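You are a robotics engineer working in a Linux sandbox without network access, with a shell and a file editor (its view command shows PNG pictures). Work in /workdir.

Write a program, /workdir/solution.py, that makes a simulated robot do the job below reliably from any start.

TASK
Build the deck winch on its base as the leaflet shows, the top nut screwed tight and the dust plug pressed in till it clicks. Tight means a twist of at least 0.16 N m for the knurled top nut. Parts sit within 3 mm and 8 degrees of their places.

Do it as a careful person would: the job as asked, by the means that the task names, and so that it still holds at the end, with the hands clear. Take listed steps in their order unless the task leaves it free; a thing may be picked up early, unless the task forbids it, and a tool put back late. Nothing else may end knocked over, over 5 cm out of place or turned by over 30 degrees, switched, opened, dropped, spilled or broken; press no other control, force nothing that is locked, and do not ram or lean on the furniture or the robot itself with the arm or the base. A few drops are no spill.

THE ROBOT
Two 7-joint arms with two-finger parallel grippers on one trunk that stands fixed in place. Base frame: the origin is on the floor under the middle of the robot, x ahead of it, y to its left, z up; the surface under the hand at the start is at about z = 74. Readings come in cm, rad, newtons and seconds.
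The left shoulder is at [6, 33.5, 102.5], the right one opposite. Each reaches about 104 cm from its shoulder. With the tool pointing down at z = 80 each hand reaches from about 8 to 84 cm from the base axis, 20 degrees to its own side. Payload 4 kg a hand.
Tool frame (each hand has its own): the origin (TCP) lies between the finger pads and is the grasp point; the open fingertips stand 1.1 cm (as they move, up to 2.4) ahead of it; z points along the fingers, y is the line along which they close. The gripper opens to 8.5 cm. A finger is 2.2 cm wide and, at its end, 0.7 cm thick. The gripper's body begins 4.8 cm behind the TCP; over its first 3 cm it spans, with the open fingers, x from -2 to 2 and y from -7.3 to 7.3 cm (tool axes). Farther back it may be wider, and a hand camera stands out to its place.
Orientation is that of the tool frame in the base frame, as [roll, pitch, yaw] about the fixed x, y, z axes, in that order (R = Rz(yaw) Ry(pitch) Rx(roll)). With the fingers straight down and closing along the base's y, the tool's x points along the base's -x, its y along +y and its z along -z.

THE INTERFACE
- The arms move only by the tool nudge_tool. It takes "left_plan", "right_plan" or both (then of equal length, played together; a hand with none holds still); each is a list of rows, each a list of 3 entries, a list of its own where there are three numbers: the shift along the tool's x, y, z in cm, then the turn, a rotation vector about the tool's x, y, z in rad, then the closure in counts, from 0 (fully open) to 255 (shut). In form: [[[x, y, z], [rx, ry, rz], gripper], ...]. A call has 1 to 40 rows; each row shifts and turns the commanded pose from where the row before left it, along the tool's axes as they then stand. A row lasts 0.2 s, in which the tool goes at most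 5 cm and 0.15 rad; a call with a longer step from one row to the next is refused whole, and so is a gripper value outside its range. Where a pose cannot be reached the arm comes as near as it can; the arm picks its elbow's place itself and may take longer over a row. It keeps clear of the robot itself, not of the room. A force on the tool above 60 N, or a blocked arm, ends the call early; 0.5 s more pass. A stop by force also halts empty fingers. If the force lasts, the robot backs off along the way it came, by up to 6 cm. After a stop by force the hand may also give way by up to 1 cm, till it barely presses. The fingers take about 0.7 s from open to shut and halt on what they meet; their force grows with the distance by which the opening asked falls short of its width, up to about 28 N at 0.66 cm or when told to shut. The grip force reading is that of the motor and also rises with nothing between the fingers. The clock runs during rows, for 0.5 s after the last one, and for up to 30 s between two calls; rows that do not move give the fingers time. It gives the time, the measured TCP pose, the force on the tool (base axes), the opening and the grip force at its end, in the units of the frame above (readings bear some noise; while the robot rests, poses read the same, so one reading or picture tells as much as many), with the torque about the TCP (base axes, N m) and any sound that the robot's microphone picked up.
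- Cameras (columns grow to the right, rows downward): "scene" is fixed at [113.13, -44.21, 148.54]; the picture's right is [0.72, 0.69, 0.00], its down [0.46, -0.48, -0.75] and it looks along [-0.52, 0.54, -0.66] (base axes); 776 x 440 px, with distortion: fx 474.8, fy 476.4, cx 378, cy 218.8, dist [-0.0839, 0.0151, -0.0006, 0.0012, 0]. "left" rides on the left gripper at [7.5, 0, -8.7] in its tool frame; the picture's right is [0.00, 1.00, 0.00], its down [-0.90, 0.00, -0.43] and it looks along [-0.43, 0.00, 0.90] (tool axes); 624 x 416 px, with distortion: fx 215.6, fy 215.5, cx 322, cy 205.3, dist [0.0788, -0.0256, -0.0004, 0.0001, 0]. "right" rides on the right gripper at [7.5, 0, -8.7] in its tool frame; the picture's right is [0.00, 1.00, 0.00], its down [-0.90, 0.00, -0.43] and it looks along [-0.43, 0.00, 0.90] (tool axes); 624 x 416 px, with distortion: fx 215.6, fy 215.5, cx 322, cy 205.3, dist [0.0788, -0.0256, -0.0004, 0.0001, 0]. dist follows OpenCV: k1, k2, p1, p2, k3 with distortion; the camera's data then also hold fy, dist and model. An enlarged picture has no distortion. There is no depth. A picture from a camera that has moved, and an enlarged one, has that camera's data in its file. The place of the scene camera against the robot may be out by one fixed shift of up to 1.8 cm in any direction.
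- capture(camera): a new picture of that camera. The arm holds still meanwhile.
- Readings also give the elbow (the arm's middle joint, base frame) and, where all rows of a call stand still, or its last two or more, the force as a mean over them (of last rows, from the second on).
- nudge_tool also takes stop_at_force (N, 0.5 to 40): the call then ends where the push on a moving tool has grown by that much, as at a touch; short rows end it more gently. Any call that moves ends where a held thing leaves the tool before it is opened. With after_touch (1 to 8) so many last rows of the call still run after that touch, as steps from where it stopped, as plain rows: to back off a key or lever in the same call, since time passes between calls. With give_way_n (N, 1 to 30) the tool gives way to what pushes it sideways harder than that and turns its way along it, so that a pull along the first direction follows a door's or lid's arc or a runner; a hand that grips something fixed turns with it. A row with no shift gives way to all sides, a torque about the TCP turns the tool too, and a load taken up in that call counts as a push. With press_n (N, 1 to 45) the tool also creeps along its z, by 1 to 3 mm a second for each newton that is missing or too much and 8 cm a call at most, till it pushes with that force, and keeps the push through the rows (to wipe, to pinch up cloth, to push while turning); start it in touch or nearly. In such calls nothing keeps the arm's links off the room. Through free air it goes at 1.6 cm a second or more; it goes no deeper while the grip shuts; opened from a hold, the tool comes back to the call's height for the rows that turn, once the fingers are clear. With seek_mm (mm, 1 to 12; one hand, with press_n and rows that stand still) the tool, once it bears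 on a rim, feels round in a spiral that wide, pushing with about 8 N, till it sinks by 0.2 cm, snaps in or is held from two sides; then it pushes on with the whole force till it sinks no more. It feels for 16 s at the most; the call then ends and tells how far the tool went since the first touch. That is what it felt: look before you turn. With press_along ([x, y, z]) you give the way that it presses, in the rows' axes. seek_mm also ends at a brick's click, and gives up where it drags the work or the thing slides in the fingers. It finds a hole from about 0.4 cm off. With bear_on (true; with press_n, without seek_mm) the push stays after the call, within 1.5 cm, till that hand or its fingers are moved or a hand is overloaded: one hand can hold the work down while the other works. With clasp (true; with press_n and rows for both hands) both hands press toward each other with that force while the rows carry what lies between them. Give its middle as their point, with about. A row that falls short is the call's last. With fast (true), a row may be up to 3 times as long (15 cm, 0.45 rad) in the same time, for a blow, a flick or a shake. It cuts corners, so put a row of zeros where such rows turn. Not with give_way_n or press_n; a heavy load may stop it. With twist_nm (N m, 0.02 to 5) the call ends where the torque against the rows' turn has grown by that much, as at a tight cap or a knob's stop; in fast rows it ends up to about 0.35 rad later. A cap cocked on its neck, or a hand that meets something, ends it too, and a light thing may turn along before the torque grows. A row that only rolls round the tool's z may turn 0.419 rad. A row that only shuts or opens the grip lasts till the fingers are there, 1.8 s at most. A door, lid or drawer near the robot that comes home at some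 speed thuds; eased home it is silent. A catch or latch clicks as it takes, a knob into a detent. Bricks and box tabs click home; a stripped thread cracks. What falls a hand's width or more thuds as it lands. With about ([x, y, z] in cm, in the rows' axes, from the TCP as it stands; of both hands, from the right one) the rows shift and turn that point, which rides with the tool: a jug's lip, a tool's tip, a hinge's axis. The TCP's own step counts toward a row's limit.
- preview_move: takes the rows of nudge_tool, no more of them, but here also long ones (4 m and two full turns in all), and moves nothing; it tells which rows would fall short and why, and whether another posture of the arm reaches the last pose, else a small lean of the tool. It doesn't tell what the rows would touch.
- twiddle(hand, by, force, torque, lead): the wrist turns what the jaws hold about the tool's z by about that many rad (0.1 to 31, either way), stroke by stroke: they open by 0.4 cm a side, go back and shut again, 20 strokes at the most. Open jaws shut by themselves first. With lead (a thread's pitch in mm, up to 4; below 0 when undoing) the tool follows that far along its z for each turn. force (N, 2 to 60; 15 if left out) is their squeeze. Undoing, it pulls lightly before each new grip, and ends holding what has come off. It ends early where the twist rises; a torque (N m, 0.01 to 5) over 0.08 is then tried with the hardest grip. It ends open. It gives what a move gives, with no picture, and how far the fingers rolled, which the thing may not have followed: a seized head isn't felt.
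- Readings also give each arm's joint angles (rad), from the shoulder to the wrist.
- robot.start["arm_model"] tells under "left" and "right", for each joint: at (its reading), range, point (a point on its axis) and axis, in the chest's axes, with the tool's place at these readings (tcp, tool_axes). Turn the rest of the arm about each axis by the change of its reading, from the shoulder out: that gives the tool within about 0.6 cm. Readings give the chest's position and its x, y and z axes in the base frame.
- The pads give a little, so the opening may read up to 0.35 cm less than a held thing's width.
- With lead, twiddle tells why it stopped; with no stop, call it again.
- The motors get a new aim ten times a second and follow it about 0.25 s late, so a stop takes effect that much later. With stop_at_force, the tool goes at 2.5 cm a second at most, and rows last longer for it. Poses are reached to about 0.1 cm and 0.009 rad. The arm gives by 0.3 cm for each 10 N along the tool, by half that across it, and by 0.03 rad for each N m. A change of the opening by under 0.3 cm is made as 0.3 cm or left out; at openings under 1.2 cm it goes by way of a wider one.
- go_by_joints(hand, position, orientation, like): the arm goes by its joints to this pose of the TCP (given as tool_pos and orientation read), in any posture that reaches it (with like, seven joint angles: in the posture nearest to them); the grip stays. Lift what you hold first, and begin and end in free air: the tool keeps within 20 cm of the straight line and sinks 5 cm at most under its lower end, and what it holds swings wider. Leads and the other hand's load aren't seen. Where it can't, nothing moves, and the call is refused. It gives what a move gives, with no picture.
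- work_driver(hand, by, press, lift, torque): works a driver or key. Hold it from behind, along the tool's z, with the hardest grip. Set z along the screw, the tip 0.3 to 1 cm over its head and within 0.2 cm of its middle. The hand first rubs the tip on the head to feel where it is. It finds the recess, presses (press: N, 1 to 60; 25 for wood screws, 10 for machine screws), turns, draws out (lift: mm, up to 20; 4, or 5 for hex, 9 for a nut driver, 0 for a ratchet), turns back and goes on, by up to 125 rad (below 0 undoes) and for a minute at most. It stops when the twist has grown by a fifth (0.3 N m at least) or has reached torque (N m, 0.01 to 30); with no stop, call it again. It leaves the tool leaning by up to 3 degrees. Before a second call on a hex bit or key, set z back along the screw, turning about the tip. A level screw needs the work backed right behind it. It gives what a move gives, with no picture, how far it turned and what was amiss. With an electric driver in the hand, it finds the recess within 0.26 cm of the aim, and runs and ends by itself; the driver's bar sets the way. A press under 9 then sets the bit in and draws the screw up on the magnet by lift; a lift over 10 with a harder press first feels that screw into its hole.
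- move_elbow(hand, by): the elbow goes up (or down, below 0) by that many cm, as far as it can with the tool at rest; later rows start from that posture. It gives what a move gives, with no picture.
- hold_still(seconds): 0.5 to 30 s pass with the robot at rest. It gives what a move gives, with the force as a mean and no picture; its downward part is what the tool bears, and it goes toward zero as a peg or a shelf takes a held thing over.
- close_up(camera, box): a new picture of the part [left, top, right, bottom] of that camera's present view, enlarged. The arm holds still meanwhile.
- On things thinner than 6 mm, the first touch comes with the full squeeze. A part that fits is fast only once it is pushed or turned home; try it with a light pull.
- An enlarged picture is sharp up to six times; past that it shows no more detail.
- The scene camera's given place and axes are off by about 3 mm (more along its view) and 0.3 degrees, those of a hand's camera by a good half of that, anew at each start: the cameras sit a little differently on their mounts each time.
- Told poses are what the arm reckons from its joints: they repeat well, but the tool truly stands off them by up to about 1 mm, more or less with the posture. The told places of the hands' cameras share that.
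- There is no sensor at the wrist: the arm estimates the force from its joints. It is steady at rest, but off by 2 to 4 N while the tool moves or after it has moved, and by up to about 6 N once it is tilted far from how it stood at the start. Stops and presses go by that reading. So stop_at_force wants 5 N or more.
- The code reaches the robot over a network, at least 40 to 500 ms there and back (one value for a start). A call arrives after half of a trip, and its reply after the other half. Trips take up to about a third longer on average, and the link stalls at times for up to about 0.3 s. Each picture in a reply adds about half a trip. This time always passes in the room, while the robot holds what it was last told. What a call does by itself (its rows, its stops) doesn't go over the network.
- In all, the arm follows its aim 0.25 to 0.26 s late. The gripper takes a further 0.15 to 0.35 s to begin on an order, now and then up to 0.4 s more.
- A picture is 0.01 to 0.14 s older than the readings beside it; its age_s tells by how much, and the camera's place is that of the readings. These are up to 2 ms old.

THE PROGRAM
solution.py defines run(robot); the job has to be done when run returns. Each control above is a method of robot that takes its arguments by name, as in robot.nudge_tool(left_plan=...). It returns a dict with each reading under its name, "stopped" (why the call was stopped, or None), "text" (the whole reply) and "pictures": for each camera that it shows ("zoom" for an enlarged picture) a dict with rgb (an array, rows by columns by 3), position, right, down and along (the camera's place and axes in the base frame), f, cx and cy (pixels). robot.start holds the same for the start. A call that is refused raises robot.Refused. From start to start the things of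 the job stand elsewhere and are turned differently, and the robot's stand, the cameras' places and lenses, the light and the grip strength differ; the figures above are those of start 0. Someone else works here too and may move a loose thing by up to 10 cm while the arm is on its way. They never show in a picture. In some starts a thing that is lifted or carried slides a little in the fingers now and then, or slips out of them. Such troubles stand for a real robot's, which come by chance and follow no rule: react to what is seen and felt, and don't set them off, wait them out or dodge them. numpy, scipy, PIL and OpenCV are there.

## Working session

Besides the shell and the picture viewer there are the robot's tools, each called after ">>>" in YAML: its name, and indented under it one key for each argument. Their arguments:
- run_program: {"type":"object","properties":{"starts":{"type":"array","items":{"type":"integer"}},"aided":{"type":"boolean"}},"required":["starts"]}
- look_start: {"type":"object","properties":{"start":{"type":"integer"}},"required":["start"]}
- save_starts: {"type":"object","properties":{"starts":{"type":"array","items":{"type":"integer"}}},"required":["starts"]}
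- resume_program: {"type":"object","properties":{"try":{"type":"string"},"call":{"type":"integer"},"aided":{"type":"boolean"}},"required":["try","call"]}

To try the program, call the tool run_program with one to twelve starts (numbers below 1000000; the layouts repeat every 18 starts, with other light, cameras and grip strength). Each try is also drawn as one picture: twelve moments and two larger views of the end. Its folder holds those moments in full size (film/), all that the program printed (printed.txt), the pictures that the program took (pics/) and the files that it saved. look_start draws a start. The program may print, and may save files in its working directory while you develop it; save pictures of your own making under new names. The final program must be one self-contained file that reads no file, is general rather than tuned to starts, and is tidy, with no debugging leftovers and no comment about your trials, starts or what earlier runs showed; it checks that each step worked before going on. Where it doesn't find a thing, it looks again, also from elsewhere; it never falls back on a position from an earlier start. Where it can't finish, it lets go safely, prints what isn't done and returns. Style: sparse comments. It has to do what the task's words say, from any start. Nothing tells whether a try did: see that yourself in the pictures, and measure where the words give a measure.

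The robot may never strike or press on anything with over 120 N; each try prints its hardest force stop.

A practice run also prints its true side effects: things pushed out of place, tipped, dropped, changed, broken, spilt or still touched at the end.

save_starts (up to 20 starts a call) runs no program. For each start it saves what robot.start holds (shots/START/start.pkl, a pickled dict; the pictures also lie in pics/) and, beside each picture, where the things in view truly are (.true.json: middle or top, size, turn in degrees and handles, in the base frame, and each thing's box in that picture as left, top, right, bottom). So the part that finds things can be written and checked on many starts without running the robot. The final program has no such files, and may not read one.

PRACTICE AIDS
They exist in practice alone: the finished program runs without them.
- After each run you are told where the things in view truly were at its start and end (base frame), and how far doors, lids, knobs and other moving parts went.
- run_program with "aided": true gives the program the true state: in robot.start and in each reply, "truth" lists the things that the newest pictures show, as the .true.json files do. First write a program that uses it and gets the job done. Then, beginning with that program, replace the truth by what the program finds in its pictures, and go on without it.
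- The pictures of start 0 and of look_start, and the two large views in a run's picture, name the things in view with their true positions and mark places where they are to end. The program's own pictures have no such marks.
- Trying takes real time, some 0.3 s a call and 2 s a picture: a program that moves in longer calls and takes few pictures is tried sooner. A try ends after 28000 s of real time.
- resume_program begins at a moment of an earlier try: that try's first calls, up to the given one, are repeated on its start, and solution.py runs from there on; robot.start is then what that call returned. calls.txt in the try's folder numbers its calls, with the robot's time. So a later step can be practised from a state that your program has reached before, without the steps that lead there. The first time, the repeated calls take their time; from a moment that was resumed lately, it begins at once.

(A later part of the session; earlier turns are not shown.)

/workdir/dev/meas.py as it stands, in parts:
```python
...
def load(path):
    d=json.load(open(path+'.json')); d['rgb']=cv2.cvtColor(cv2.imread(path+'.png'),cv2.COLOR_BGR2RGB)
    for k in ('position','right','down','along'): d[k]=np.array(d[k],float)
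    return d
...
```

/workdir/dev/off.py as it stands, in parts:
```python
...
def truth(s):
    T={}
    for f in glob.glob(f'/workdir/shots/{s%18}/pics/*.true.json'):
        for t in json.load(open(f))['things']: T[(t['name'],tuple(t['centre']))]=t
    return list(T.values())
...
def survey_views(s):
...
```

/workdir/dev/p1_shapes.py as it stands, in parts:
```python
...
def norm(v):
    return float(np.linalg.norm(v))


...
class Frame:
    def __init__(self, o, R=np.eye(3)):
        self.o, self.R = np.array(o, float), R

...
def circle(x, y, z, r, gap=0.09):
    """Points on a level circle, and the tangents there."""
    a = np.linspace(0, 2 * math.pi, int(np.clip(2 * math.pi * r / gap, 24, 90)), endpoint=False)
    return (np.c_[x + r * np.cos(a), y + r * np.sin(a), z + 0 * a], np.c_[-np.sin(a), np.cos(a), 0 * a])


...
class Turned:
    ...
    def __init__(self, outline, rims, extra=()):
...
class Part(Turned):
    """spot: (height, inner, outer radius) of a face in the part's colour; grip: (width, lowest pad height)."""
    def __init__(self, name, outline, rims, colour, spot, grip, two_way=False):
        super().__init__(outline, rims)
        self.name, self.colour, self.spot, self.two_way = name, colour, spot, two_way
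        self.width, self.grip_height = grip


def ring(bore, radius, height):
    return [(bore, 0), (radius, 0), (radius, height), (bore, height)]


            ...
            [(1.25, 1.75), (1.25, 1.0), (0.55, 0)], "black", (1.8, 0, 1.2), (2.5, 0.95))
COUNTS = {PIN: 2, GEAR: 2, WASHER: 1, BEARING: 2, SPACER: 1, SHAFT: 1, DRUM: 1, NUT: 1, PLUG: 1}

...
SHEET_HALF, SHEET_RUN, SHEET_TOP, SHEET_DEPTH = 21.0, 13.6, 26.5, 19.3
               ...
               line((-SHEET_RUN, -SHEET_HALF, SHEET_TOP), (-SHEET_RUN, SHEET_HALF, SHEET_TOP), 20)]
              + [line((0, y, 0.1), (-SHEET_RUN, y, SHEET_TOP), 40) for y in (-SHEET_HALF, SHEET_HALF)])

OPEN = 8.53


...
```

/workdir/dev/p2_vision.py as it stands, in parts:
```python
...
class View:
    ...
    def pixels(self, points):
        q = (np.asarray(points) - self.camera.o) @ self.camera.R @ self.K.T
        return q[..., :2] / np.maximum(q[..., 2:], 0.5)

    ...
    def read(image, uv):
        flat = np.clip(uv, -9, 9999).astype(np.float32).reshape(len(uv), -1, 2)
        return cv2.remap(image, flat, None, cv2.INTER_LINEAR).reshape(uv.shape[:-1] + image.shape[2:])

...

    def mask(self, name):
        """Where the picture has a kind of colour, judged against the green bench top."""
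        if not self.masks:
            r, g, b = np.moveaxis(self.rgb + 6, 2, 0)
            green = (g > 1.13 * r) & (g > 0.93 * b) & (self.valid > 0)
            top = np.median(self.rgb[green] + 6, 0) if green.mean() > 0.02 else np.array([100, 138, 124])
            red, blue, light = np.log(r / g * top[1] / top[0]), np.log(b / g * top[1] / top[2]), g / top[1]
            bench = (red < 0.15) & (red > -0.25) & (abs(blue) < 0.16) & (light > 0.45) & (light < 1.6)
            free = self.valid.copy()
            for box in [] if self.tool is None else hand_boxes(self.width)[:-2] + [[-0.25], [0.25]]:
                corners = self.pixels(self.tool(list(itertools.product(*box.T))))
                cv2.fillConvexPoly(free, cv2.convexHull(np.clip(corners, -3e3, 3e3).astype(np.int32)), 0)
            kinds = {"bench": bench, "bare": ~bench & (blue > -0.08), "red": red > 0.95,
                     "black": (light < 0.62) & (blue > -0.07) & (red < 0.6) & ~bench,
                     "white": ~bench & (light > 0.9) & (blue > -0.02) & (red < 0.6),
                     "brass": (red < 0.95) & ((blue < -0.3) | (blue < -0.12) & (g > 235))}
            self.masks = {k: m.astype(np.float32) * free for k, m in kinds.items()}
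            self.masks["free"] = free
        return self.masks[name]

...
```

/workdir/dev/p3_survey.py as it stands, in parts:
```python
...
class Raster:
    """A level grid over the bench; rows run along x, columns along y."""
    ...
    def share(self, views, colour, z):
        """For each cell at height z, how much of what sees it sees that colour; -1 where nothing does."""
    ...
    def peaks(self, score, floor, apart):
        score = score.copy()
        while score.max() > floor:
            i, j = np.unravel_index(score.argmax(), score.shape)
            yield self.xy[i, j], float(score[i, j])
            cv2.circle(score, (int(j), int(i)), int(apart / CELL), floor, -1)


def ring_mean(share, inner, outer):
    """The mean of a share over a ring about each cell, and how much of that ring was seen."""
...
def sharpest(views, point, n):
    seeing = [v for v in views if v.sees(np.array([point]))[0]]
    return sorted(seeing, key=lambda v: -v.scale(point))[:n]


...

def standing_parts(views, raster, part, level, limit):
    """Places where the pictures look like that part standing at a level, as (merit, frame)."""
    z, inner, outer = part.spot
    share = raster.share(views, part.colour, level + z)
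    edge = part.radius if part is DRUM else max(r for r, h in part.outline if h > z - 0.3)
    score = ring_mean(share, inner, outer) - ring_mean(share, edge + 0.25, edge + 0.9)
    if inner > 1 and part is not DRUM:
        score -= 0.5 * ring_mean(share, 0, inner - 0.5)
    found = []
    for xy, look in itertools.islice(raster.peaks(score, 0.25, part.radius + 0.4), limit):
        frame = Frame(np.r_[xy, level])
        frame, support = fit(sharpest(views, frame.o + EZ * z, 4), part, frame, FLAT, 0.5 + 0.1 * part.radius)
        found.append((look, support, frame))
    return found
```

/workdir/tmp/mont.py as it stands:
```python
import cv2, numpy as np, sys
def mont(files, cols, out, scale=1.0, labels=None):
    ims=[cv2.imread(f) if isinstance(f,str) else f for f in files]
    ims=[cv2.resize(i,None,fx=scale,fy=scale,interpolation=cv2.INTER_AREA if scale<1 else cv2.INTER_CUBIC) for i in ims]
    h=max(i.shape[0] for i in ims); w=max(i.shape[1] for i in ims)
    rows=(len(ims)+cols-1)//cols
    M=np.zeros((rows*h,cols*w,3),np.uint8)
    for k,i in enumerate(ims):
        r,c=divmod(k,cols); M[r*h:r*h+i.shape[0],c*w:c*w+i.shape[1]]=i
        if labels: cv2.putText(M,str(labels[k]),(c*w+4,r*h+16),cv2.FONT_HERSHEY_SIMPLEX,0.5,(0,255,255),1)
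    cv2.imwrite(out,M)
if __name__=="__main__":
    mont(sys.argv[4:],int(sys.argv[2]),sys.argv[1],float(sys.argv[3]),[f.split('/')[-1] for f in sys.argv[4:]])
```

View /workdir/start0/pics/000_scene.png

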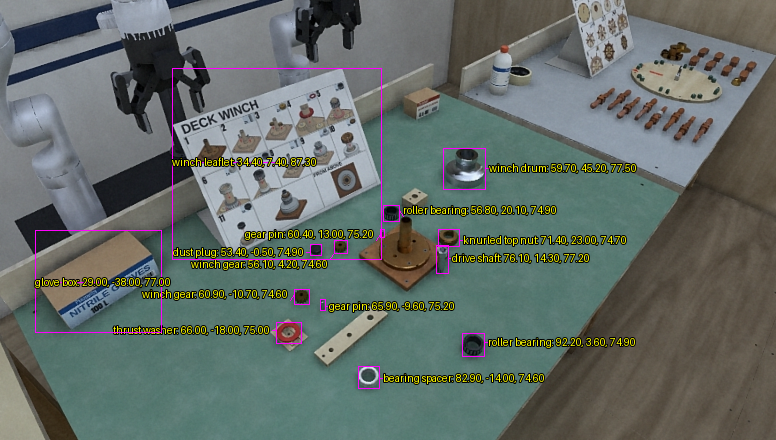

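```bash
cd /workdir && python3 - <<'E'
s=open('dev/p1_shapes.py').read()
a=s.index("def ring(bore"); b=s.index("COUNTS = ")
new='''def ring(bore, radius, height, bevel):
    half = [(bore, bevel), (bore + bevel, 0), (radius - bevel, 0), (radius, bevel)]
    return half + [(r, height - z) for r, z in half[::-1]]


PIN = Part("gear pin", [(0, 0), (0.3, 0), (0.4, 0.1), (0.4, 2.4), (0.3, 2.5), (0, 2.5)],
           None, "bare", (2.5, 0, 0.33), (0.8, 1.3), True)
GEAR = Part("gear", [(0.43, 0), (1.16, 0), (1.16, 1.2), (0.43, 1.2)],
            [(0.43, 1.2), (0.43, 1.2), (1.16, 1.2), (1.4, 1.2), (0.43, 0)], "brass", (1.2, 0.5, 1.2), (2.8, 0.2), True)
WASHER = Part("thrust washer", ring(1.25, 2.2, 0.4, 0.08), None, "red", (0.4, 1.3, 2.15), (4.4, 0.06), True)
BEARING = Part("roller bearing", ring(1.25, 1.8, 1.8, 0.12), None, "black", (1.8, 1.3, 1.75), (3.6, 0.3), True)
SPACER = Part("bearing spacer", ring(1.25, 1.75, 1.2, 0.08), None, "white", (1.2, 1.3, 1.7), (3.5, 0.2), True)
SHAFT = Part("drive shaft", [(0, 0), (0.7, 0), (0.7, 5.0), (1.1, 5.0), (1.1, 6.4), (0.6, 6.4), (0.6, 5.4), (0, 5.4)],
             [(0.64, 0), (0.7, 0.06), (1.1, 5.0), (1.1, 6.34), (1.04, 6.4), (0.6, 6.4)],
             "bare", (6.4, 0.65, 1.05), (2.2, 4.9))
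DRUM = Part("drum", [(4.8, 0), (5.3, 0), (5.3, 1.5), (5.0, 2.1), (2.5, 3.5), (2.5, 5.1), (2.9, 5.6), (2.9, 6.87),
                     (2.82, 6.95), (1.87, 6.95), (1.87, 2), (4.8, 1.5)],
            [(1.87, 6.95), (2.82, 6.95), (2.9, 6.87), (5.0, 2.1)], "bare", (2.1, 3.4, 4.8), (5.8, 5.2))
NUT = Part("top nut", [(1.225, 0), (2.0, 0), (2.2, 0.2), (2.2, 1.2), (2.0, 1.4), (1.225, 1.4)],
           None, "brass", (1.4, 1.3, 2.0), (4.5, 0.25), True)
PLUG = Part("dust plug", [(0, 0), (0.55, 0), (0.55, 1.0), (1.25, 1.0), (1.25, 1.68), (1.13, 1.8), (0, 1.8)],
            [(1.25, 1.0), (1.25, 1.68), (1.13, 1.8), (0.55, 0)], "black", (1.8, 0, 1.2), (2.5, 0.95))
'''
s=s[:a]+new+s[b:]
s=s.replace("super().__init__(outline, rims)","super().__init__(outline, rims or [corner for corner in outline if corner[0]])")
open('dev/p1_shapes.py','w').write(s)
E
cat > tmp/t9.py <<'E'
exec(open('/workdir/dev/off.py').read())
R=Raster((20,-66),(106,66))
NAMES={'gear pin':PIN,'winch gear':GEAR,'roller bearing':BEARING,'thrust washer':WASHER,'bearing spacer':SPACER,'winch drum':DRUM,'drive shaft':SHAFT,'knurled top nut':NUT,'dust plug':PLUG}
for s in map(int,sys.argv[1:]) if len(sys.argv)>1 else range(18):
    V=survey_views(s); T=truth(s); t0=time.time()
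    print('layout',s)
    for name,part in NAMES.items():
        tt=[t for t in T if t['name']==name]
        c=standing_parts(V,R,part,74.8 if part is WASHER else 74,6)
        out=[]
        for look,sup,f in c:
            d=min(norm(f.o[:2]-t['centre'][:2]) for t in tt) if tt else 99
            near=min(T,key=lambda t:norm(f.o[:2]-t['centre'][:2])); dn=norm(f.o[:2]-near['centre'][:2])
            out.append(f"[{look:.2f} {sup:.2f} "+(f"*{d:.2f}]" if d<1 else (near['name'][-5:] if dn<3 else f"{f.o[0]:.0f},{f.o[1]:.0f}")+']'))
        print('  ',name[-7:].ljust(7),len(tt),' '.join(out))
    print('   t',round(time.time()-t0,1))
E
python3 tmp/t9.py 0 1 2 3
```

```text
layout 0
   ear pin 2 [0.80 0.49 *0.07] [0.79 0.22 72,15] [0.78 0.20 25,59] [0.76 0.16 72,9] [0.74 0.28 34,-30] [0.73 0.00 22,-44]
   ch gear 2 [0.76 0.52 *0.10] [0.75 0.49 *0.05] [0.36 0.14 64,12] [0.36 0.16 42,-55] [0.36 0.14 72,12] [0.30 0.15 71,16]
   bearing 2 [0.48 0.00 20,-45] [0.41 0.04 21,65] [0.39 0.23 106,51] [0.34 0.17 105,13] [0.33 0.00 25,30] [0.33 0.22 105,28]
    washer 1 [0.87 0.74 *0.09]
    spacer 1 [0.93 0.66 *0.14] [0.52 0.00 25,-31] [0.30 0.00 25,5] [0.29 0.07 31,64] [0.27 0.00 26,30]
   ch drum 1 [0.90 0.70 *0.06] [0.47 0.15 106,-46] [0.44 0.09 106,-30] [0.40 0.10 106,50] [0.36 0.15 38,-10] [0.36 0.12 108,14]
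   e shaft 1 [0.83 0.69 *0.10] [0.81 0.00 100,41] [0.62 0.00 23,-44] [0.59 0.00 27,-26] [0.59 0.00 23,43] [0.55 0.23 100,-47]
   top nut 1 [0.74 0.68 *0.14]
   st plug 1 [0.78 0.69 *0.08] [0.67 0.15 21,-47] [0.61 0.16 105,13] [0.59 0.00 21,-45] [0.56 0.51 aring] [0.56 0.16 106,-18]
   t 1.5
layout 1
   ear pin 2 [0.89 0.54 *0.02] [0.86 0.00 21,-45] [0.80 0.07 21,-54] [0.79 0.03 21,-58] [0.78 0.10 21,58] [0.76 0.00 21,45]
   ch gear 2 [0.86 0.56 *0.06] [0.86 0.56 *0.08] [0.43 0.14 80,60] [0.32 0.15 53,-6] [0.32 0.10 p nut] [0.31 0.15 53,-8]
   bearing 2 [0.55 0.20 105,32] [0.44 0.60 *0.08] [0.43 0.25 103,-26] [0.38 0.60 *0.01]
    washer 1 [0.86 0.74 *0.11]
    spacer 1 [0.96 0.61 *0.01] [0.29 0.25 105,26]
   ch drum 1 [0.89 0.74 *0.04] [0.53 0.08 26,65] [0.42 0.13 105,-55] [0.41 0.11 105,27] [0.39 0.06 56,62] [0.38 0.03 36,65]
   e shaft 1 [0.86 0.64 *0.06] [0.68 0.08 100,-61] [0.67 0.07 53,-67] [0.57 0.15 97,-53] [0.57 0.13 100,-63] [0.56 0.12 100,-58]
   top nut 1 [0.67 0.71 *0.02]
   st plug 1 [0.86 0.71 *0.05] [0.69 0.28 106,25] [0.67 0.12 102,32] [0.64 0.19 106,19] [0.55 0.17 105,54] [0.53 0.26 106,-10]
   t 1.6
layout 2
   ear pin 2 [0.81 0.30 25,59] [0.79 0.40 *0.06] [0.77 0.10 103,66] [0.75 0.11 58,25] [0.75 0.27 64,10] [0.74 0.32 72,10]
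   ch gear 2 [0.86 0.52 *0.10] [0.75 0.41 *0.18] [0.42 0.15 42,-55] [0.35 0.15 72,12] [0.35 0.13 64,12] [0.30 0.14 71,16]
   bearing 2 [0.52 0.00 20,-46] [0.44 0.05 19,64] [0.39 0.00 26,-17] [0.38 0.00 26,17] [0.34 0.00 26,12] [0.30 0.00 26,-7]
    washer 1 [0.82 0.68 *0.10]
    spacer 1 [0.87 0.55 *0.10] [0.31 0.09 31,64]
   ch drum 1 [0.89 0.66 *0.06] [0.45 0.25 106,-45] [0.44 0.06 106,-30] [0.43 0.09 107,28] [0.37 0.13 21,-63] [0.37 0.07 106,-22]
   e shaft 1 [0.82 0.58 *0.12] [0.70 0.13 100,44] [0.68 0.10 98,51] [0.59 0.04 99,62] [0.58 0.00 23,-44] [0.57 0.19 101,46]
   top nut 1 [0.77 0.59 *0.17]
   st plug 1 [0.75 0.24 23,-55] [0.74 0.64 *0.18] [0.70 0.18 21,-47] [0.56 0.28 105,50] [0.55 0.51 aring] [0.54 0.55 aring]
   t 1.4
layout 3
   ear pin 2 [0.93 0.12 24,52] [0.93 0.16 20,50] [0.90 0.08 22,-56] [0.84 0.11 21,-64] [0.81 0.13 24,-51] [0.81 0.09 23,57]
   ch gear 2 [0.85 0.52 *0.03] [0.84 0.48 *0.07] [0.60 0.18 83,56] [0.42 0.16 92,56] [0.34 0.16 93,56] [0.31 0.15 58,-11]
   bearing 2 [0.44 0.19 106,27] [0.42 0.09 103,53] [0.42 0.64 *0.11] [0.39 0.63 *0.03]
    washer 1 [0.86 0.63 *0.04]
    spacer 1 [0.93 0.68 *0.07]
   ch drum 1 [0.92 0.76 *0.09] [0.52 0.17 100,-63] [0.48 0.08 29,61] [0.38 0.13 106,22] [0.36 0.19 88,-0] [0.33 0.17 97,-64]
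   e shaft 1 [0.85 0.71 *0.05] [0.73 0.11 21,58] [0.67 0.07 20,55] [0.64 0.00 22,-47] [0.55 0.07 20,63] [0.48 0.09 23,65]
   top nut 1 [0.78 0.75 *0.07]
   st plug 1 [0.83 0.76 *0.07] [0.80 0.43 104,-64] [0.68 0.14 101,51] [0.58 0.12 106,13] [0.54 0.26 68,-40] [0.48 0.26 102,27]
   t 1.4
```

```bash
cd /workdir && python3 - <<'E'
s=open('dev/p2_vision.py').read()
s=s.replace('''    def mask(self, name):''','''    def blank(self, points):
        """Leaves out what lies behind a convex thing."""
        points = points[(points - self.camera.o) @ self.camera.R[:, 2] > 2]
        if len(points) > 2:
            cv2.fillConvexPoly(self.valid, cv2.convexHull(np.clip(self.pixels(points), -9e3, 9e3).astype(np.int32)), 0)
            self.masks = {}

    def mask(self, name):''')
open('dev/p2_vision.py','w').write(s)
s=open('dev/p1_shapes.py').read()
s=s.replace('''OPEN = 8.53
''','''SHEET_FACES = np.array([(x + (-SHEET_RUN - x) * k, y, SHEET_TOP * k) for x in (0, -SHEET_DEPTH)
                        for k in np.linspace(0, 1, 12) for y in np.linspace(-SHEET_HALF, SHEET_HALF, 18)])

OPEN = 8.53
''').replace("for y in (-SHEET_HALF, SHEET_HALF)])\n\nSHEET_FACES","for y in (-SHEET_HALF, SHEET_HALF)])\nSHEET_FACES")
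open('dev/p1_shapes.py','w').write(s)
E
cat > tmp/t10.py <<'E'
exec(open('/workdir/dev/off.py').read())
R=Raster((20,-66),(106,66)); F=pickle.load(open('tmp/fixed.pkl','rb'))
ims=[]
for s in map(int,sys.argv[1:]):
    V=survey_views(s); L=Frame(*F[s][0]); t=time.time()
    for v in V: v.blank(L(SHEET_FACES))
    H=np.zeros(R.shape,np.float32); solid=np.ones(R.shape,bool)
    zs=[0.1,0.4,0.8,1.2,1.6,2,2.5,3,4,5,6,7,8]
    for z0,z1 in zip(zs,zs[1:]):
        sh=R.share(V,'bench',74+z0)
        if z0==zs[0]: unk=sh<0
        solid&=sh<0.12; H[solid]=z1
    print(time.time()-t)
    im=cv2.applyColorMap((np.sqrt(H/8)*255).astype(np.uint8),cv2.COLORMAP_TURBO); im[unk]=128
    for t in truth(s):
        c=((np.array(t['centre'][:2])-R.low)/CELL).astype(int); cv2.circle(im,(int(c[1]),int(c[0])),int(t['size'][0]/2/CELL)+3,(255,255,255),1) if t['size'][0]<11 else None
    ims.append(im)
mont(ims,2,'tmp/a.png')
E
python3 tmp/t10.py 0 1 2 3 12 7
```

```text
0.7150552272796631
0.6346368789672852
0.627814531326294
0.6521995067596436
0.6282413005828857
0.6313674449920654
```

View /workdir/tmp/a.png

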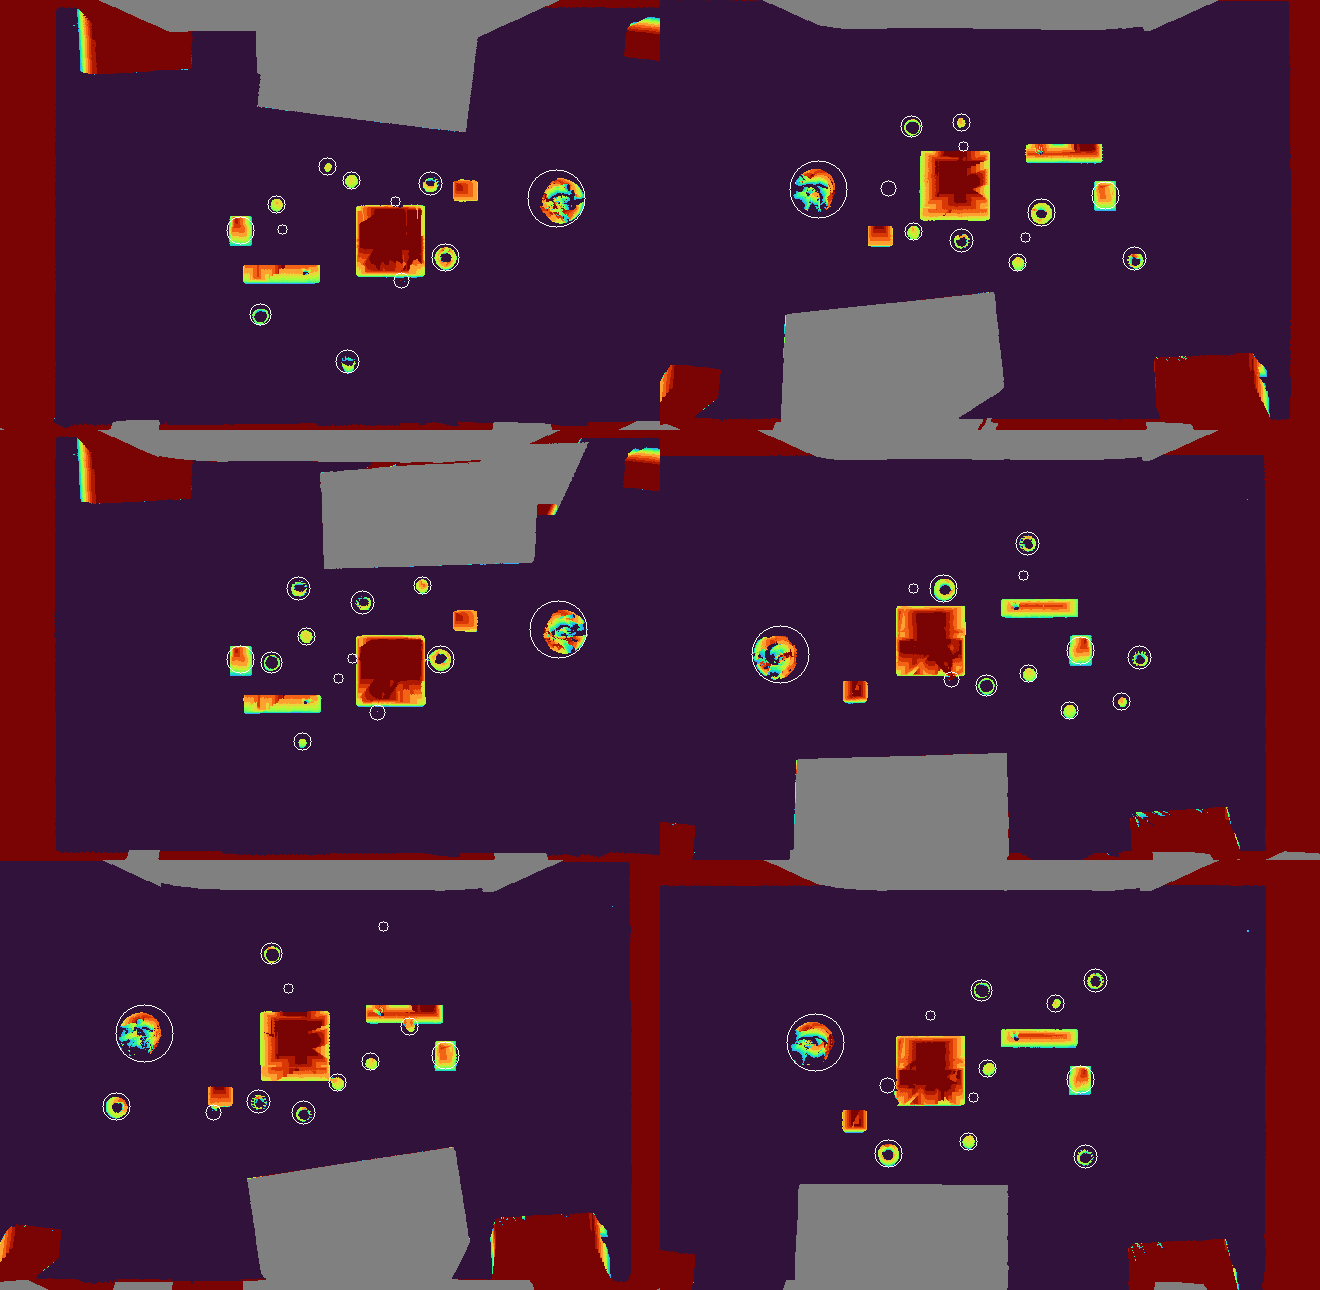

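```bash
cd /workdir
python3 - <<'E'
s=open('dev/p3_survey.py').read()
a=s.index("def standing_parts")
s=s[:a]+'''def standing_parts(views, raster, part, level, allowed):
    """Places where the pictures look like that part standing at a level, as (merit, part, frame)."""
    z, inner, outer = part.spot
    share = raster.share(views, part.colour, level + z)
    edge = part.radius if part is DRUM else max(r for r, h in part.outline if h > z - 0.3)
    score = ring_mean(share, inner, outer) - ring_mean(share, edge + 0.25, edge + 0.9)
    found = []
    for xy, look in itertools.islice(raster.peaks(score * allowed, 0.3, part.radius + 0.4), 10):
        frame = Frame(np.r_[xy, level])
        frame, support = fit(sharpest(views, frame.o + EZ * z, 4), part, frame, FLAT, 0.5 + 0.1 * part.radius)
        found.append((look, support, frame))
    return found
'''
open('dev/p3_survey.py','w').write(s)
E
cat > tmp/t9.py <<'E'
exec(open('/workdir/dev/off.py').read())
R=Raster((20,-66),(106,66)); F=pickle.load(open('tmp/fixed.pkl','rb'))
NAMES={'gear pin':PIN,'winch gear':GEAR,'roller bearing':BEARING,'thrust washer':WASHER,'bearing spacer':SPACER,'winch drum':DRUM,'drive shaft':SHAFT,'knurled top nut':NUT,'dust plug':PLUG}
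res={n:[] for n in NAMES}
for s in map(int,sys.argv[1:]) if len(sys.argv)>1 else range(18):
    V=survey_views(s); T=truth(s); t0=time.time(); L=Frame(*F[s][0]); B=Frame(*F[s][1])
    for v in V: v.blank(L(SHEET_FACES))
    floor=R.share(V,'bench',74.1)
    allowed=ring_mean(np.maximum(floor,0),0,8)>0.3
    inside=np.zeros(R.shape,np.uint8); cv2.fillConvexPoly(inside,cv2.convexHull(cv2.findNonZero(cv2.erode((floor>.8).astype(np.uint8),np.ones((11,11))))),1)
    allowed&=inside>0
    allowed&=abs((R.xy-B.o[:2])@B.R[:2,:2]).max(2)>7
    for name,part in NAMES.items():
        tt=[t for t in T if t['name']==name]
        c=standing_parts(V,R,part,74.8 if part is WASHER else 74,allowed)
        good=[];bad=[]
        for look,sup,f in c:
            d=min(norm(f.o[:2]-t['centre'][:2]) for t in tt) if tt else 99
            near=min(T,key=lambda t:norm(f.o[:2]-t['centre'][:2])); dn=norm(f.o[:2]-near['centre'][:2])
            if d<.6: good.append(f"{look:.2f}/{sup:.2f}/{d:.2f}")
            else: bad.append((sup,f"{look:.2f}/{sup:.2f} "+(near['name'][-5:] if dn<near['size'][0]/2+1 else f"{f.o[0]:.0f},{f.o[1]:.0f}")))
        res[name].append(f"{s:2} {'OK' if len(good)==COUNTS[part] else '!!'} {' '.join(good)} | {'  '.join(b[1] for b in sorted(bad)[::-1][:2] if b[0]>.2)}")
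for n in res: print(n); print('\n'.join(res[n]))
E
python3 tmp/t9.py
```

```text
gear pin
 0 OK 0.80/0.49/0.07 0.71/0.51/0.09 | 0.73/0.28 e box
 1 !! 0.89/0.54/0.02 | 0.67/0.28 78,-7
 2 OK 0.79/0.40/0.06 0.73/0.58/0.08 | 0.70/0.31 32,59  0.81/0.30 25,59
 3 OK 0.71/0.69/0.15 0.70/0.67/0.10 | 
 4 !! 0.76/0.44/0.01 | 0.70/0.68 91,-36
 5 !! 0.78/0.67/0.06 | 0.74/0.26 e box  0.79/0.24 25,64
 6 !! 0.72/0.39/0.11 | 
 7 OK 0.71/0.53/0.10 0.68/0.54/0.01 | 0.62/0.27 102,29  0.69/0.22 102,48
 8 OK 0.84/0.60/0.06 0.68/0.61/0.05 | 0.69/0.31 101,-48
 9 OK 0.76/0.43/0.08 0.76/0.63/0.20 | 
10 OK 0.79/0.67/0.08 0.75/0.59/0.05 | 0.74/0.36 e box  0.76/0.31 e box
11 !! 0.94/0.68/0.05 | 
12 OK 0.87/0.44/0.15 0.73/0.58/0.15 | 
13 !! 0.77/0.52/0.10 | 0.70/0.31 101,-30
14 OK 0.88/0.66/0.16 0.79/0.45/0.12 | 0.73/0.27 32,59  0.75/0.26 e box
15 !! 0.80/0.65/0.10 | 0.69/0.23 30,46
16 OK 0.81/0.72/0.11 0.76/0.66/0.06 | 0.80/0.34 e box  0.79/0.32 e box
17 !! 0.76/0.61/0.23 | 
winch gear
 0 OK 0.76/0.52/0.10 0.75/0.49/0.05 | 
 1 OK 0.86/0.56/0.06 0.86/0.56/0.08 | 
 2 OK 0.86/0.52/0.10 0.75/0.41/0.18 | 
 3 OK 0.85/0.52/0.03 0.84/0.48/0.07 | 0.30/0.23 p nut
 4 OK 0.82/0.44/0.18 0.76/0.37/0.13 | 
 5 OK 0.86/0.51/0.08 0.83/0.52/0.08 | 0.31/0.30 p nut
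 6 OK 0.85/0.41/0.01 0.79/0.35/0.14 | 0.31/0.27 p nut
 7 OK 0.84/0.55/0.16 0.73/0.33/0.17 | 
 8 OK 0.83/0.56/0.07 0.74/0.54/0.12 | 
 9 OK 0.86/0.44/0.14 0.85/0.46/0.18 | 0.31/0.21 p nut
10 OK 0.87/0.47/0.11 0.71/0.50/0.14 | 
11 OK 0.89/0.48/0.06 0.84/0.47/0.12 | 
12 OK 0.87/0.40/0.08 0.85/0.46/0.18 | 
13 OK 0.85/0.54/0.18 0.80/0.53/0.13 | 
14 OK 0.87/0.49/0.04 0.84/0.47/0.13 | 0.32/0.21 p nut
15 OK 0.87/0.54/0.07 0.86/0.44/0.12 | 
16 OK 0.81/0.52/0.09 0.81/0.53/0.11 | 
17 OK 0.85/0.55/0.26 0.81/0.40/0.15 | 
roller bearing
 0 OK 0.70/0.61/0.09 0.70/0.59/0.17 | 0.34/0.23  drum
 1 OK 0.76/0.60/0.08 0.70/0.60/0.01 | 
 2 OK 0.65/0.62/0.08 0.63/0.62/0.11 | 
 3 OK 0.74/0.64/0.11 0.70/0.63/0.03 | 0.57/0.23  drum  0.39/0.20 103,5
 4 OK 0.72/0.58/0.09 0.65/0.56/0.12 | 0.53/0.24 106,-51  0.66/0.23 106,27
 5 OK 0.69/0.59/0.04 0.69/0.58/0.02 | 0.32/0.25  plug  0.41/0.24  drum
 6 OK 0.71/0.60/0.09 0.68/0.60/0.13 | 0.55/0.25 105,-49  0.34/0.24 103,24
 7 OK 0.75/0.56/0.19 0.75/0.59/0.10 | 0.31/0.38  plug
 8 OK 0.77/0.63/0.13 0.73/0.64/0.11 | 0.35/0.22 105,26
 9 OK 0.75/0.56/0.19 0.74/0.55/0.16 | 0.31/0.32  plug  0.32/0.21  drum
10 OK 0.69/0.56/0.01 0.64/0.62/0.04 | 0.31/0.32  plug
11 OK 0.73/0.56/0.12 0.68/0.55/0.07 | 0.31/0.28  plug  0.49/0.21  drum
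12 OK 0.75/0.58/0.03 0.68/0.58/0.08 | 0.35/0.28  plug
13 OK 0.70/0.48/0.15 0.69/0.56/0.07 | 0.41/0.22 104,-52
14 OK 0.71/0.51/0.19 0.68/0.65/0.05 | 0.30/0.27  plug
15 OK 0.75/0.58/0.11 0.67/0.56/0.02 | 
16 OK 0.77/0.57/0.14 0.72/0.61/0.10 | 0.30/0.30  plug  0.34/0.23  drum
17 OK 0.69/0.58/0.20 0.58/0.49/0.23 | 0.30/0.35  plug
thrust washer
 0 OK 0.87/0.74/0.09 | 
 1 OK 0.86/0.74/0.11 | 
 2 OK 0.82/0.68/0.10 | 
 3 OK 0.86/0.63/0.04 | 
 4 OK 0.83/0.68/0.15 | 
 5 OK 0.87/0.71/0.08 | 
 6 OK 0.85/0.59/0.11 | 
 7 OK 0.84/0.56/0.03 | 
 8 OK 0.87/0.71/0.07 | 
 9 OK 0.88/0.68/0.12 | 
10 OK 0.85/0.60/0.09 | 
11 OK 0.88/0.76/0.08 | 
12 OK 0.87/0.75/0.15 | 
13 OK 0.84/0.64/0.10 | 
14 OK 0.87/0.74/0.12 | 
15 OK 0.85/0.69/0.05 | 
16 OK 0.87/0.57/0.06 | 
17 OK 0.82/0.64/0.22 | 
bearing spacer
 0 OK 0.93/0.66/0.14 | 
 1 OK 0.96/0.61/0.01 | 0.40/0.23 94,-56  0.37/0.23 93,-59
 2 OK 0.88/0.55/0.10 | 
 3 OK 0.93/0.68/0.07 | 0.34/0.28 97,34  0.49/0.25 96,46
 4 OK 0.90/0.57/0.03 | 0.31/0.24 99,-61  0.47/0.24 98,35
 5 OK 0.91/0.61/0.07 | 
 6 OK 0.89/0.55/0.09 | 0.35/0.27 99,-61  0.32/0.23 97,30
 7 OK 0.87/0.53/0.10 | 0.37/0.27 100,-63  0.46/0.23 96,46
 8 OK 0.91/0.69/0.03 | 0.49/0.23 97,38  0.35/0.22 96,44
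 9 OK 0.90/0.56/0.10 | 0.34/0.26 98,-57  0.49/0.23 96,56
10 OK 0.94/0.67/0.01 | 0.32/0.20  drum
11 OK 0.97/0.56/0.06 | 0.42/0.24 93,-55  0.38/0.22 92,35
12 OK 0.94/0.66/0.14 | 0.35/0.27 94,-62  0.42/0.23 94,-56
13 OK 0.96/0.67/0.08 | 0.51/0.21 96,56
14 OK 0.96/0.68/0.10 | 
15 OK 0.95/0.68/0.03 | 0.32/0.26 92,-66  0.36/0.24 91,33
16 OK 0.92/0.62/0.05 | 
17 OK 0.75/0.51/0.27 | 0.42/0.25 94,-56  0.41/0.24 92,52
winch drum
 0 OK 0.90/0.70/0.06 | 
 1 OK 0.89/0.74/0.04 | 
 2 OK 0.89/0.66/0.06 | 
 3 OK 0.92/0.76/0.09 | 
 4 OK 0.91/0.68/0.08 | 
 5 OK 0.92/0.71/0.06 | 
 6 OK 0.88/0.65/0.16 | 
 7 OK 0.88/0.73/0.03 | 
 8 OK 0.87/0.72/0.07 | 
 9 OK 0.94/0.65/0.07 | 
10 OK 0.93/0.74/0.07 | 
11 OK 0.93/0.71/0.08 | 
12 OK 0.90/0.68/0.12 | 
13 OK 0.93/0.62/0.19 | 
14 OK 0.89/0.64/0.07 | 
15 OK 0.89/0.67/0.12 | 
16 OK 0.91/0.64/0.09 | 
17 OK 0.94/0.65/0.10 | 
drive shaft
 0 OK 0.83/0.69/0.10 | 0.42/0.26 100,-47  0.55/0.23 100,-47
 1 OK 0.86/0.64/0.06 | 
 2 OK 0.82/0.58/0.12 | 
 3 OK 0.85/0.71/0.05 | 0.41/0.27  plug  0.40/0.24 aring
 4 OK 0.87/0.58/0.07 | 0.50/0.21 99,48
 5 OK 0.90/0.68/0.05 | 0.53/0.28  plug
 6 OK 0.83/0.66/0.11 | 0.62/0.22 99,-45
 7 OK 0.86/0.66/0.08 | 0.54/0.30 98,25  0.57/0.27  plug
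 8 OK 0.91/0.72/0.01 | 0.44/0.25 99,26  0.38/0.21 95,-65
 9 OK 0.87/0.75/0.14 | 0.48/0.21 48,-66  0.48/0.20 43,-66
10 OK 0.92/0.70/0.01 | 0.85/0.29 40,20  0.55/0.26 101,29
11 OK 0.86/0.59/0.09 | 
12 OK 0.80/0.59/0.02 | 0.56/0.22 99,-45
13 OK 0.84/0.60/0.08 | 0.64/0.35  plug  0.53/0.22 85,-25
14 OK 0.90/0.66/0.13 | 
15 OK 0.91/0.66/0.05 | 0.42/0.27  plug
16 OK 0.86/0.67/0.04 | 0.49/0.28 e box  0.53/0.27  plug
17 OK 0.79/0.49/0.09 | 0.58/0.22 98,-46
knurled top nut
 0 OK 0.79/0.68/0.14 | 
 1 OK 0.72/0.71/0.02 | 
 2 OK 0.81/0.59/0.17 | 0.30/0.21  gear
 3 OK 0.84/0.75/0.07 | 
 4 OK 0.84/0.63/0.02 | 
 5 OK 0.81/0.71/0.08 | 0.34/0.21  gear  0.33/0.20  gear
 6 OK 0.82/0.67/0.15 | 
 7 OK 0.88/0.74/0.09 | 0.33/0.23  gear
 8 OK 0.86/0.75/0.04 | 
 9 OK 0.84/0.63/0.07 | 
10 OK 0.86/0.69/0.14 | 
11 OK 0.86/0.71/0.05 | 
12 OK 0.81/0.69/0.04 | 
13 OK 0.67/0.56/0.04 | 
14 OK 0.82/0.72/0.04 | 
15 OK 0.92/0.73/0.03 | 
16 OK 0.92/0.69/0.05 | 
17 OK 0.75/0.58/0.17 | 
dust plug
 0 OK 0.78/0.69/0.08 | 0.56/0.51 aring  0.55/0.44 aring
 1 OK 0.86/0.71/0.05 | 0.40/0.48 aring  0.39/0.42 aring
 2 OK 0.74/0.64/0.18 | 0.54/0.55 aring  0.55/0.51 aring
 3 OK 0.84/0.76/0.07 | 0.41/0.49 aring  0.45/0.27  drum
 4 OK 0.84/0.66/0.24 | 0.61/0.26 106,27  0.58/0.25 106,-50
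 5 OK 0.80/0.68/0.05 | 0.53/0.41 aring  0.57/0.28  drum
 6 OK 0.80/0.50/0.15 | 0.40/0.35 aring  0.65/0.28  drum
 7 OK 0.82/0.71/0.13 | 0.47/0.23  drum  0.39/0.22 107,27
 8 OK 0.79/0.67/0.05 | 0.34/0.46 aring  0.41/0.36 aring
 9 OK 0.81/0.70/0.08 | 
10 OK 0.77/0.62/0.06 | 0.59/0.54 aring  0.47/0.44 aring
11 OK 0.82/0.61/0.05 | 0.32/0.38 aring  0.32/0.31 aring
12 OK 0.84/0.59/0.22 | 0.34/0.47 aring  0.40/0.47 aring
13 OK 0.85/0.61/0.06 | 0.32/0.39 aring  0.31/0.35 aring
14 OK 0.77/0.66/0.07 | 0.52/0.57 aring  0.53/0.42 aring
15 OK 0.84/0.75/0.07 | 0.33/0.46 aring  0.42/0.45 aring
16 OK 0.84/0.73/0.00 | 0.56/0.51 aring  0.54/0.49 aring
17 OK 0.76/0.63/0.19 | 0.40/0.42 aring  0.43/0.39 aring
```

```bash
cd /workdir && cat > tmp/t11.py <<'E'
exec(open('/workdir/dev/off.py').read())
R=Raster((20,-66),(106,66)); F=pickle.load(open('tmp/fixed.pkl','rb'))
ims=[]
for s in map(int,sys.argv[1:]):
    V=survey_views(s); T=truth(s); L=Frame(*F[s][0]); B=Frame(*F[s][1])
    for v in V: v.blank(L(SHEET_FACES))
    share=R.share(V,'bare',76.5); score=ring_mean(share,0,.33)-ring_mean(share,.65,1.3)
    for t in T:
        if t['name']=='gear pin':
            c=((np.array(t['centre'][:2])-R.low)/CELL).round().astype(int); p=np.r_[t['centre'][:2],75.2]
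            print(s,t['centre'],score[c[0]-1:c[0]+2,c[1]-1:c[1]+2].max(),fit(sharpest(V,p,4),PIN,Frame(p-[0,0,1.2]),FLAT,.5)[1])
    print(s,[(xy.round(0).tolist(),round(k,2)) for xy,k in itertools.islice(R.peaks(score*(ring_mean(np.maximum(R.share(V,'bench',74.1),0),1,3)>.3),.3,1),6)])
E
python3 tmp/t11.py 1 4 5 6 11 13 15 17; grep -i "pin" runs/019_start23/*.txt | head; ls runs/019_start23
```

```text
1 [67.4, 7.1, 75.2] 0.60864764 0.6674257542125466
1 [49.4, -5.2, 75.2] 0.88550496 0.5355150335562846
1 [([49.0, -5.0], 0.89), ([21.0, -45.0], 0.86), ([79.0, -12.0], 0.81), ([82.0, -38.0], 0.81), ([21.0, -55.0], 0.8), ([21.0, -58.0], 0.79)]
4 [54.3, -6.0, 75.2] 0.75997704 0.43571297383250635
4 [74.2, -8.9, 75.2] 0.49265316 0.4754917811176354
4 [([26.0, 35.0], 0.8), ([93.0, -36.0], 0.79), ([97.0, -36.0], 0.78), ([95.0, -36.0], 0.77), ([26.0, -31.0], 0.77), ([100.0, -36.0], 0.77)]
5 [52.5, 17.1, 75.2] 0.7753349 0.6660411443241373
5 [56.4, 17.7, 75.2] 0.7226716 0.6671796049913983
5 [([46.0, 0.0], 0.81), ([45.0, 41.0], 0.81), ([25.0, 64.0], 0.79), ([103.0, -37.0], 0.78), ([53.0, 17.0], 0.78), ([58.0, 30.0], 0.77)]
6 [75.1, 6.0, 75.2] 0.56067574 0.4570869775637044
6 [72.2, 14.4, 75.2] 0.71866995 0.3862200866184304
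6 [([89.0, -36.0], 0.8), ([91.0, -36.0], 0.79), ([93.0, -35.0], 0.75), ([84.0, -34.0], 0.75), ([24.0, 49.0], 0.73), ([34.0, 51.0], 0.72)]
11 [33.4, 1.9, 75.2] 0.9409963 0.676616476018284
11 [48.2, 12.4, 75.2] 0.56555164 0.4304500340852111
11 [([33.0, 2.0], 0.94), ([28.0, 59.0], 0.83), ([82.0, 0.0], 0.79), ([81.0, -4.0], 0.78), ([82.0, -3.0], 0.76), ([21.0, -46.0], 0.75)]
13 [41.1, 7.9, 75.2] 0.7697195 0.5483077439234534
13 [48.2, 11.1, 75.2] 0.61253506 0.6004055244696503
13 [([24.0, 56.0], 0.86), ([41.0, 8.0], 0.77), ([96.0, -30.0], 0.74), ([85.0, -3.0], 0.74), ([53.0, -66.0], 0.73), ([85.0, -1.0], 0.72)]
15 [61.2, 19.7, 75.2] 0.63341814 0.5690549786703121
15 [46.4, -10.4, 75.2] 0.8046004 0.6511035421465914
15 [([21.0, -46.0], 0.86), ([21.0, -53.0], 0.82), ([82.0, -40.0], 0.81), ([21.0, -49.0], 0.81), ([46.0, -10.0], 0.8), ([67.0, -30.0], 0.75)]
17 [45.8, 18.4, 75.2] 0.75733936 0.6148587001051107
17 [40.9, 10.9, 75.2] 0.71976113 0.517553753593161
17 [([21.0, 46.0], 0.86), ([21.0, -65.0], 0.83), ([88.0, -27.0], 0.81), ([92.0, -27.0], 0.81), ([21.0, -51.0], 0.8), ([28.0, 59.0], 0.79)]
calls.txt
film
film.png
log.pkl
pics
printed.txt
solution.py
```

```bash
cd /workdir && python3 - <<'E'
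s=open('dev/p1_shapes.py').read()
a=s.index("SHEET_FACES"); b=s.index("OPEN = 8.53")
s=s[:a]+'''SHEET_BULK = np.array([(x + (-SHEET_RUN - x) * k, y, (SHEET_TOP + 1) * k) for x in (0.7, -SHEET_DEPTH - 1)
                       for k in np.linspace(0, 1, 12) for y in np.linspace(-SHEET_HALF - 1, SHEET_HALF + 1, 18)])

'''+s[b:]
open('dev/p1_shapes.py','w').write(s)
E
sed -i 's/SHEET_FACES/SHEET_BULK/' tmp/t9.py tmp/t10.py tmp/t11.py; sed -i 's/part.radius + 0.4), 10)/part.radius + 0.4), 20)/' dev/p3_survey.py; python3 tmp/t9.py | head -19; python3 tmp/t11.py 1 4 5 6 11 13 15 17 | grep '(\['
```

```text
gear pin
 0 OK 0.80/0.49/0.07 0.71/0.51/0.09 | 0.74/0.28 e box  0.70/0.27 32,59
 1 OK 0.89/0.54/0.02 0.61/0.67/0.09 | 0.58/0.24 pacer  0.55/0.23 69,-24
 2 OK 0.79/0.40/0.06 0.73/0.58/0.08 | 0.70/0.31 32,59  0.81/0.30 25,59
 3 OK 0.71/0.69/0.15 0.70/0.67/0.10 | 0.45/0.28 aring  0.45/0.28 105,-59
 4 OK 0.76/0.44/0.01 0.49/0.47/0.24 | 0.59/0.36 104,49  0.56/0.29 103,27
 5 OK 0.78/0.67/0.06 0.72/0.67/0.02 | 0.69/0.34 31,65  0.74/0.26 e box
 6 OK 0.72/0.39/0.11 0.61/0.46/0.45 | 0.53/0.27 pacer  0.52/0.25 71,-29
 7 OK 0.71/0.53/0.10 0.68/0.54/0.01 | 0.47/0.34 103,-61  0.62/0.27 102,29
 8 OK 0.84/0.60/0.06 0.68/0.61/0.05 | 0.45/0.27 106,28  0.47/0.24 aring
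 9 OK 0.76/0.43/0.08 0.76/0.63/0.20 | 0.53/0.21 pacer  0.53/0.21 99,-60
10 OK 0.79/0.67/0.08 0.75/0.59/0.05 | 0.72/0.37 32,59  0.74/0.36 e box
11 OK 0.94/0.68/0.05 0.57/0.43/0.05 | 0.56/0.27 92,53  0.61/0.24 67,-24
12 OK 0.87/0.44/0.15 0.73/0.58/0.15 | 0.63/0.24 pacer  0.70/0.21 103,-33
13 OK 0.77/0.52/0.10 0.61/0.60/0.05 | 0.61/0.29 pacer  0.57/0.28 pacer
14 OK 0.88/0.66/0.16 0.79/0.45/0.12 | 0.73/0.27 32,59  0.75/0.26 e box
15 OK 0.80/0.65/0.10 0.63/0.54/0.09 | 0.50/0.31 92,43  0.49/0.28 69,-31
16 OK 0.81/0.72/0.11 0.76/0.66/0.06 | 0.73/0.37 32,64  0.80/0.34 e box
17 OK 0.76/0.61/0.23 0.72/0.50/0.17 | 
1 [([49.0, -5.0], 0.89), ([21.0, -45.0], 0.86), ([21.0, -55.0], 0.8), ([21.0, -58.0], 0.79), ([21.0, 58.0], 0.78), ([21.0, 45.0], 0.76)]
4 [([26.0, 35.0], 0.8), ([26.0, -31.0], 0.77), ([54.0, -6.0], 0.76), ([72.0, -25.0], 0.75), ([24.0, -43.0], 0.73), ([24.0, 48.0], 0.71)]
5 [([25.0, 64.0], 0.79), ([103.0, -37.0], 0.78), ([53.0, 17.0], 0.78), ([58.0, 30.0], 0.77), ([103.0, 47.0], 0.75), ([103.0, 21.0], 0.74)]
6 [([24.0, 49.0], 0.74), ([34.0, 51.0], 0.72), ([72.0, 14.0], 0.72), ([72.0, -25.0], 0.71), ([30.0, 54.0], 0.7), ([103.0, 26.0], 0.67)]
11 [([33.0, 2.0], 0.94), ([28.0, 59.0], 0.83), ([21.0, -46.0], 0.75), ([21.0, -52.0], 0.72), ([25.0, 59.0], 0.71), ([21.0, -64.0], 0.69)]
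13 [([24.0, 56.0], 0.86), ([41.0, 8.0], 0.77), ([53.0, -66.0], 0.73), ([84.0, -25.0], 0.71), ([84.0, -28.0], 0.71), ([84.0, -27.0], 0.7)]
15 [([21.0, -46.0], 0.86), ([21.0, -49.0], 0.81), ([21.0, -53.0], 0.81), ([46.0, -10.0], 0.8), ([67.0, -30.0], 0.75), ([102.0, -12.0], 0.73)]
17 [([21.0, 46.0], 0.86), ([21.0, -65.0], 0.83), ([21.0, -51.0], 0.8), ([28.0, 59.0], 0.79), ([20.0, 55.0], 0.77), ([46.0, 19.0], 0.76)]
```

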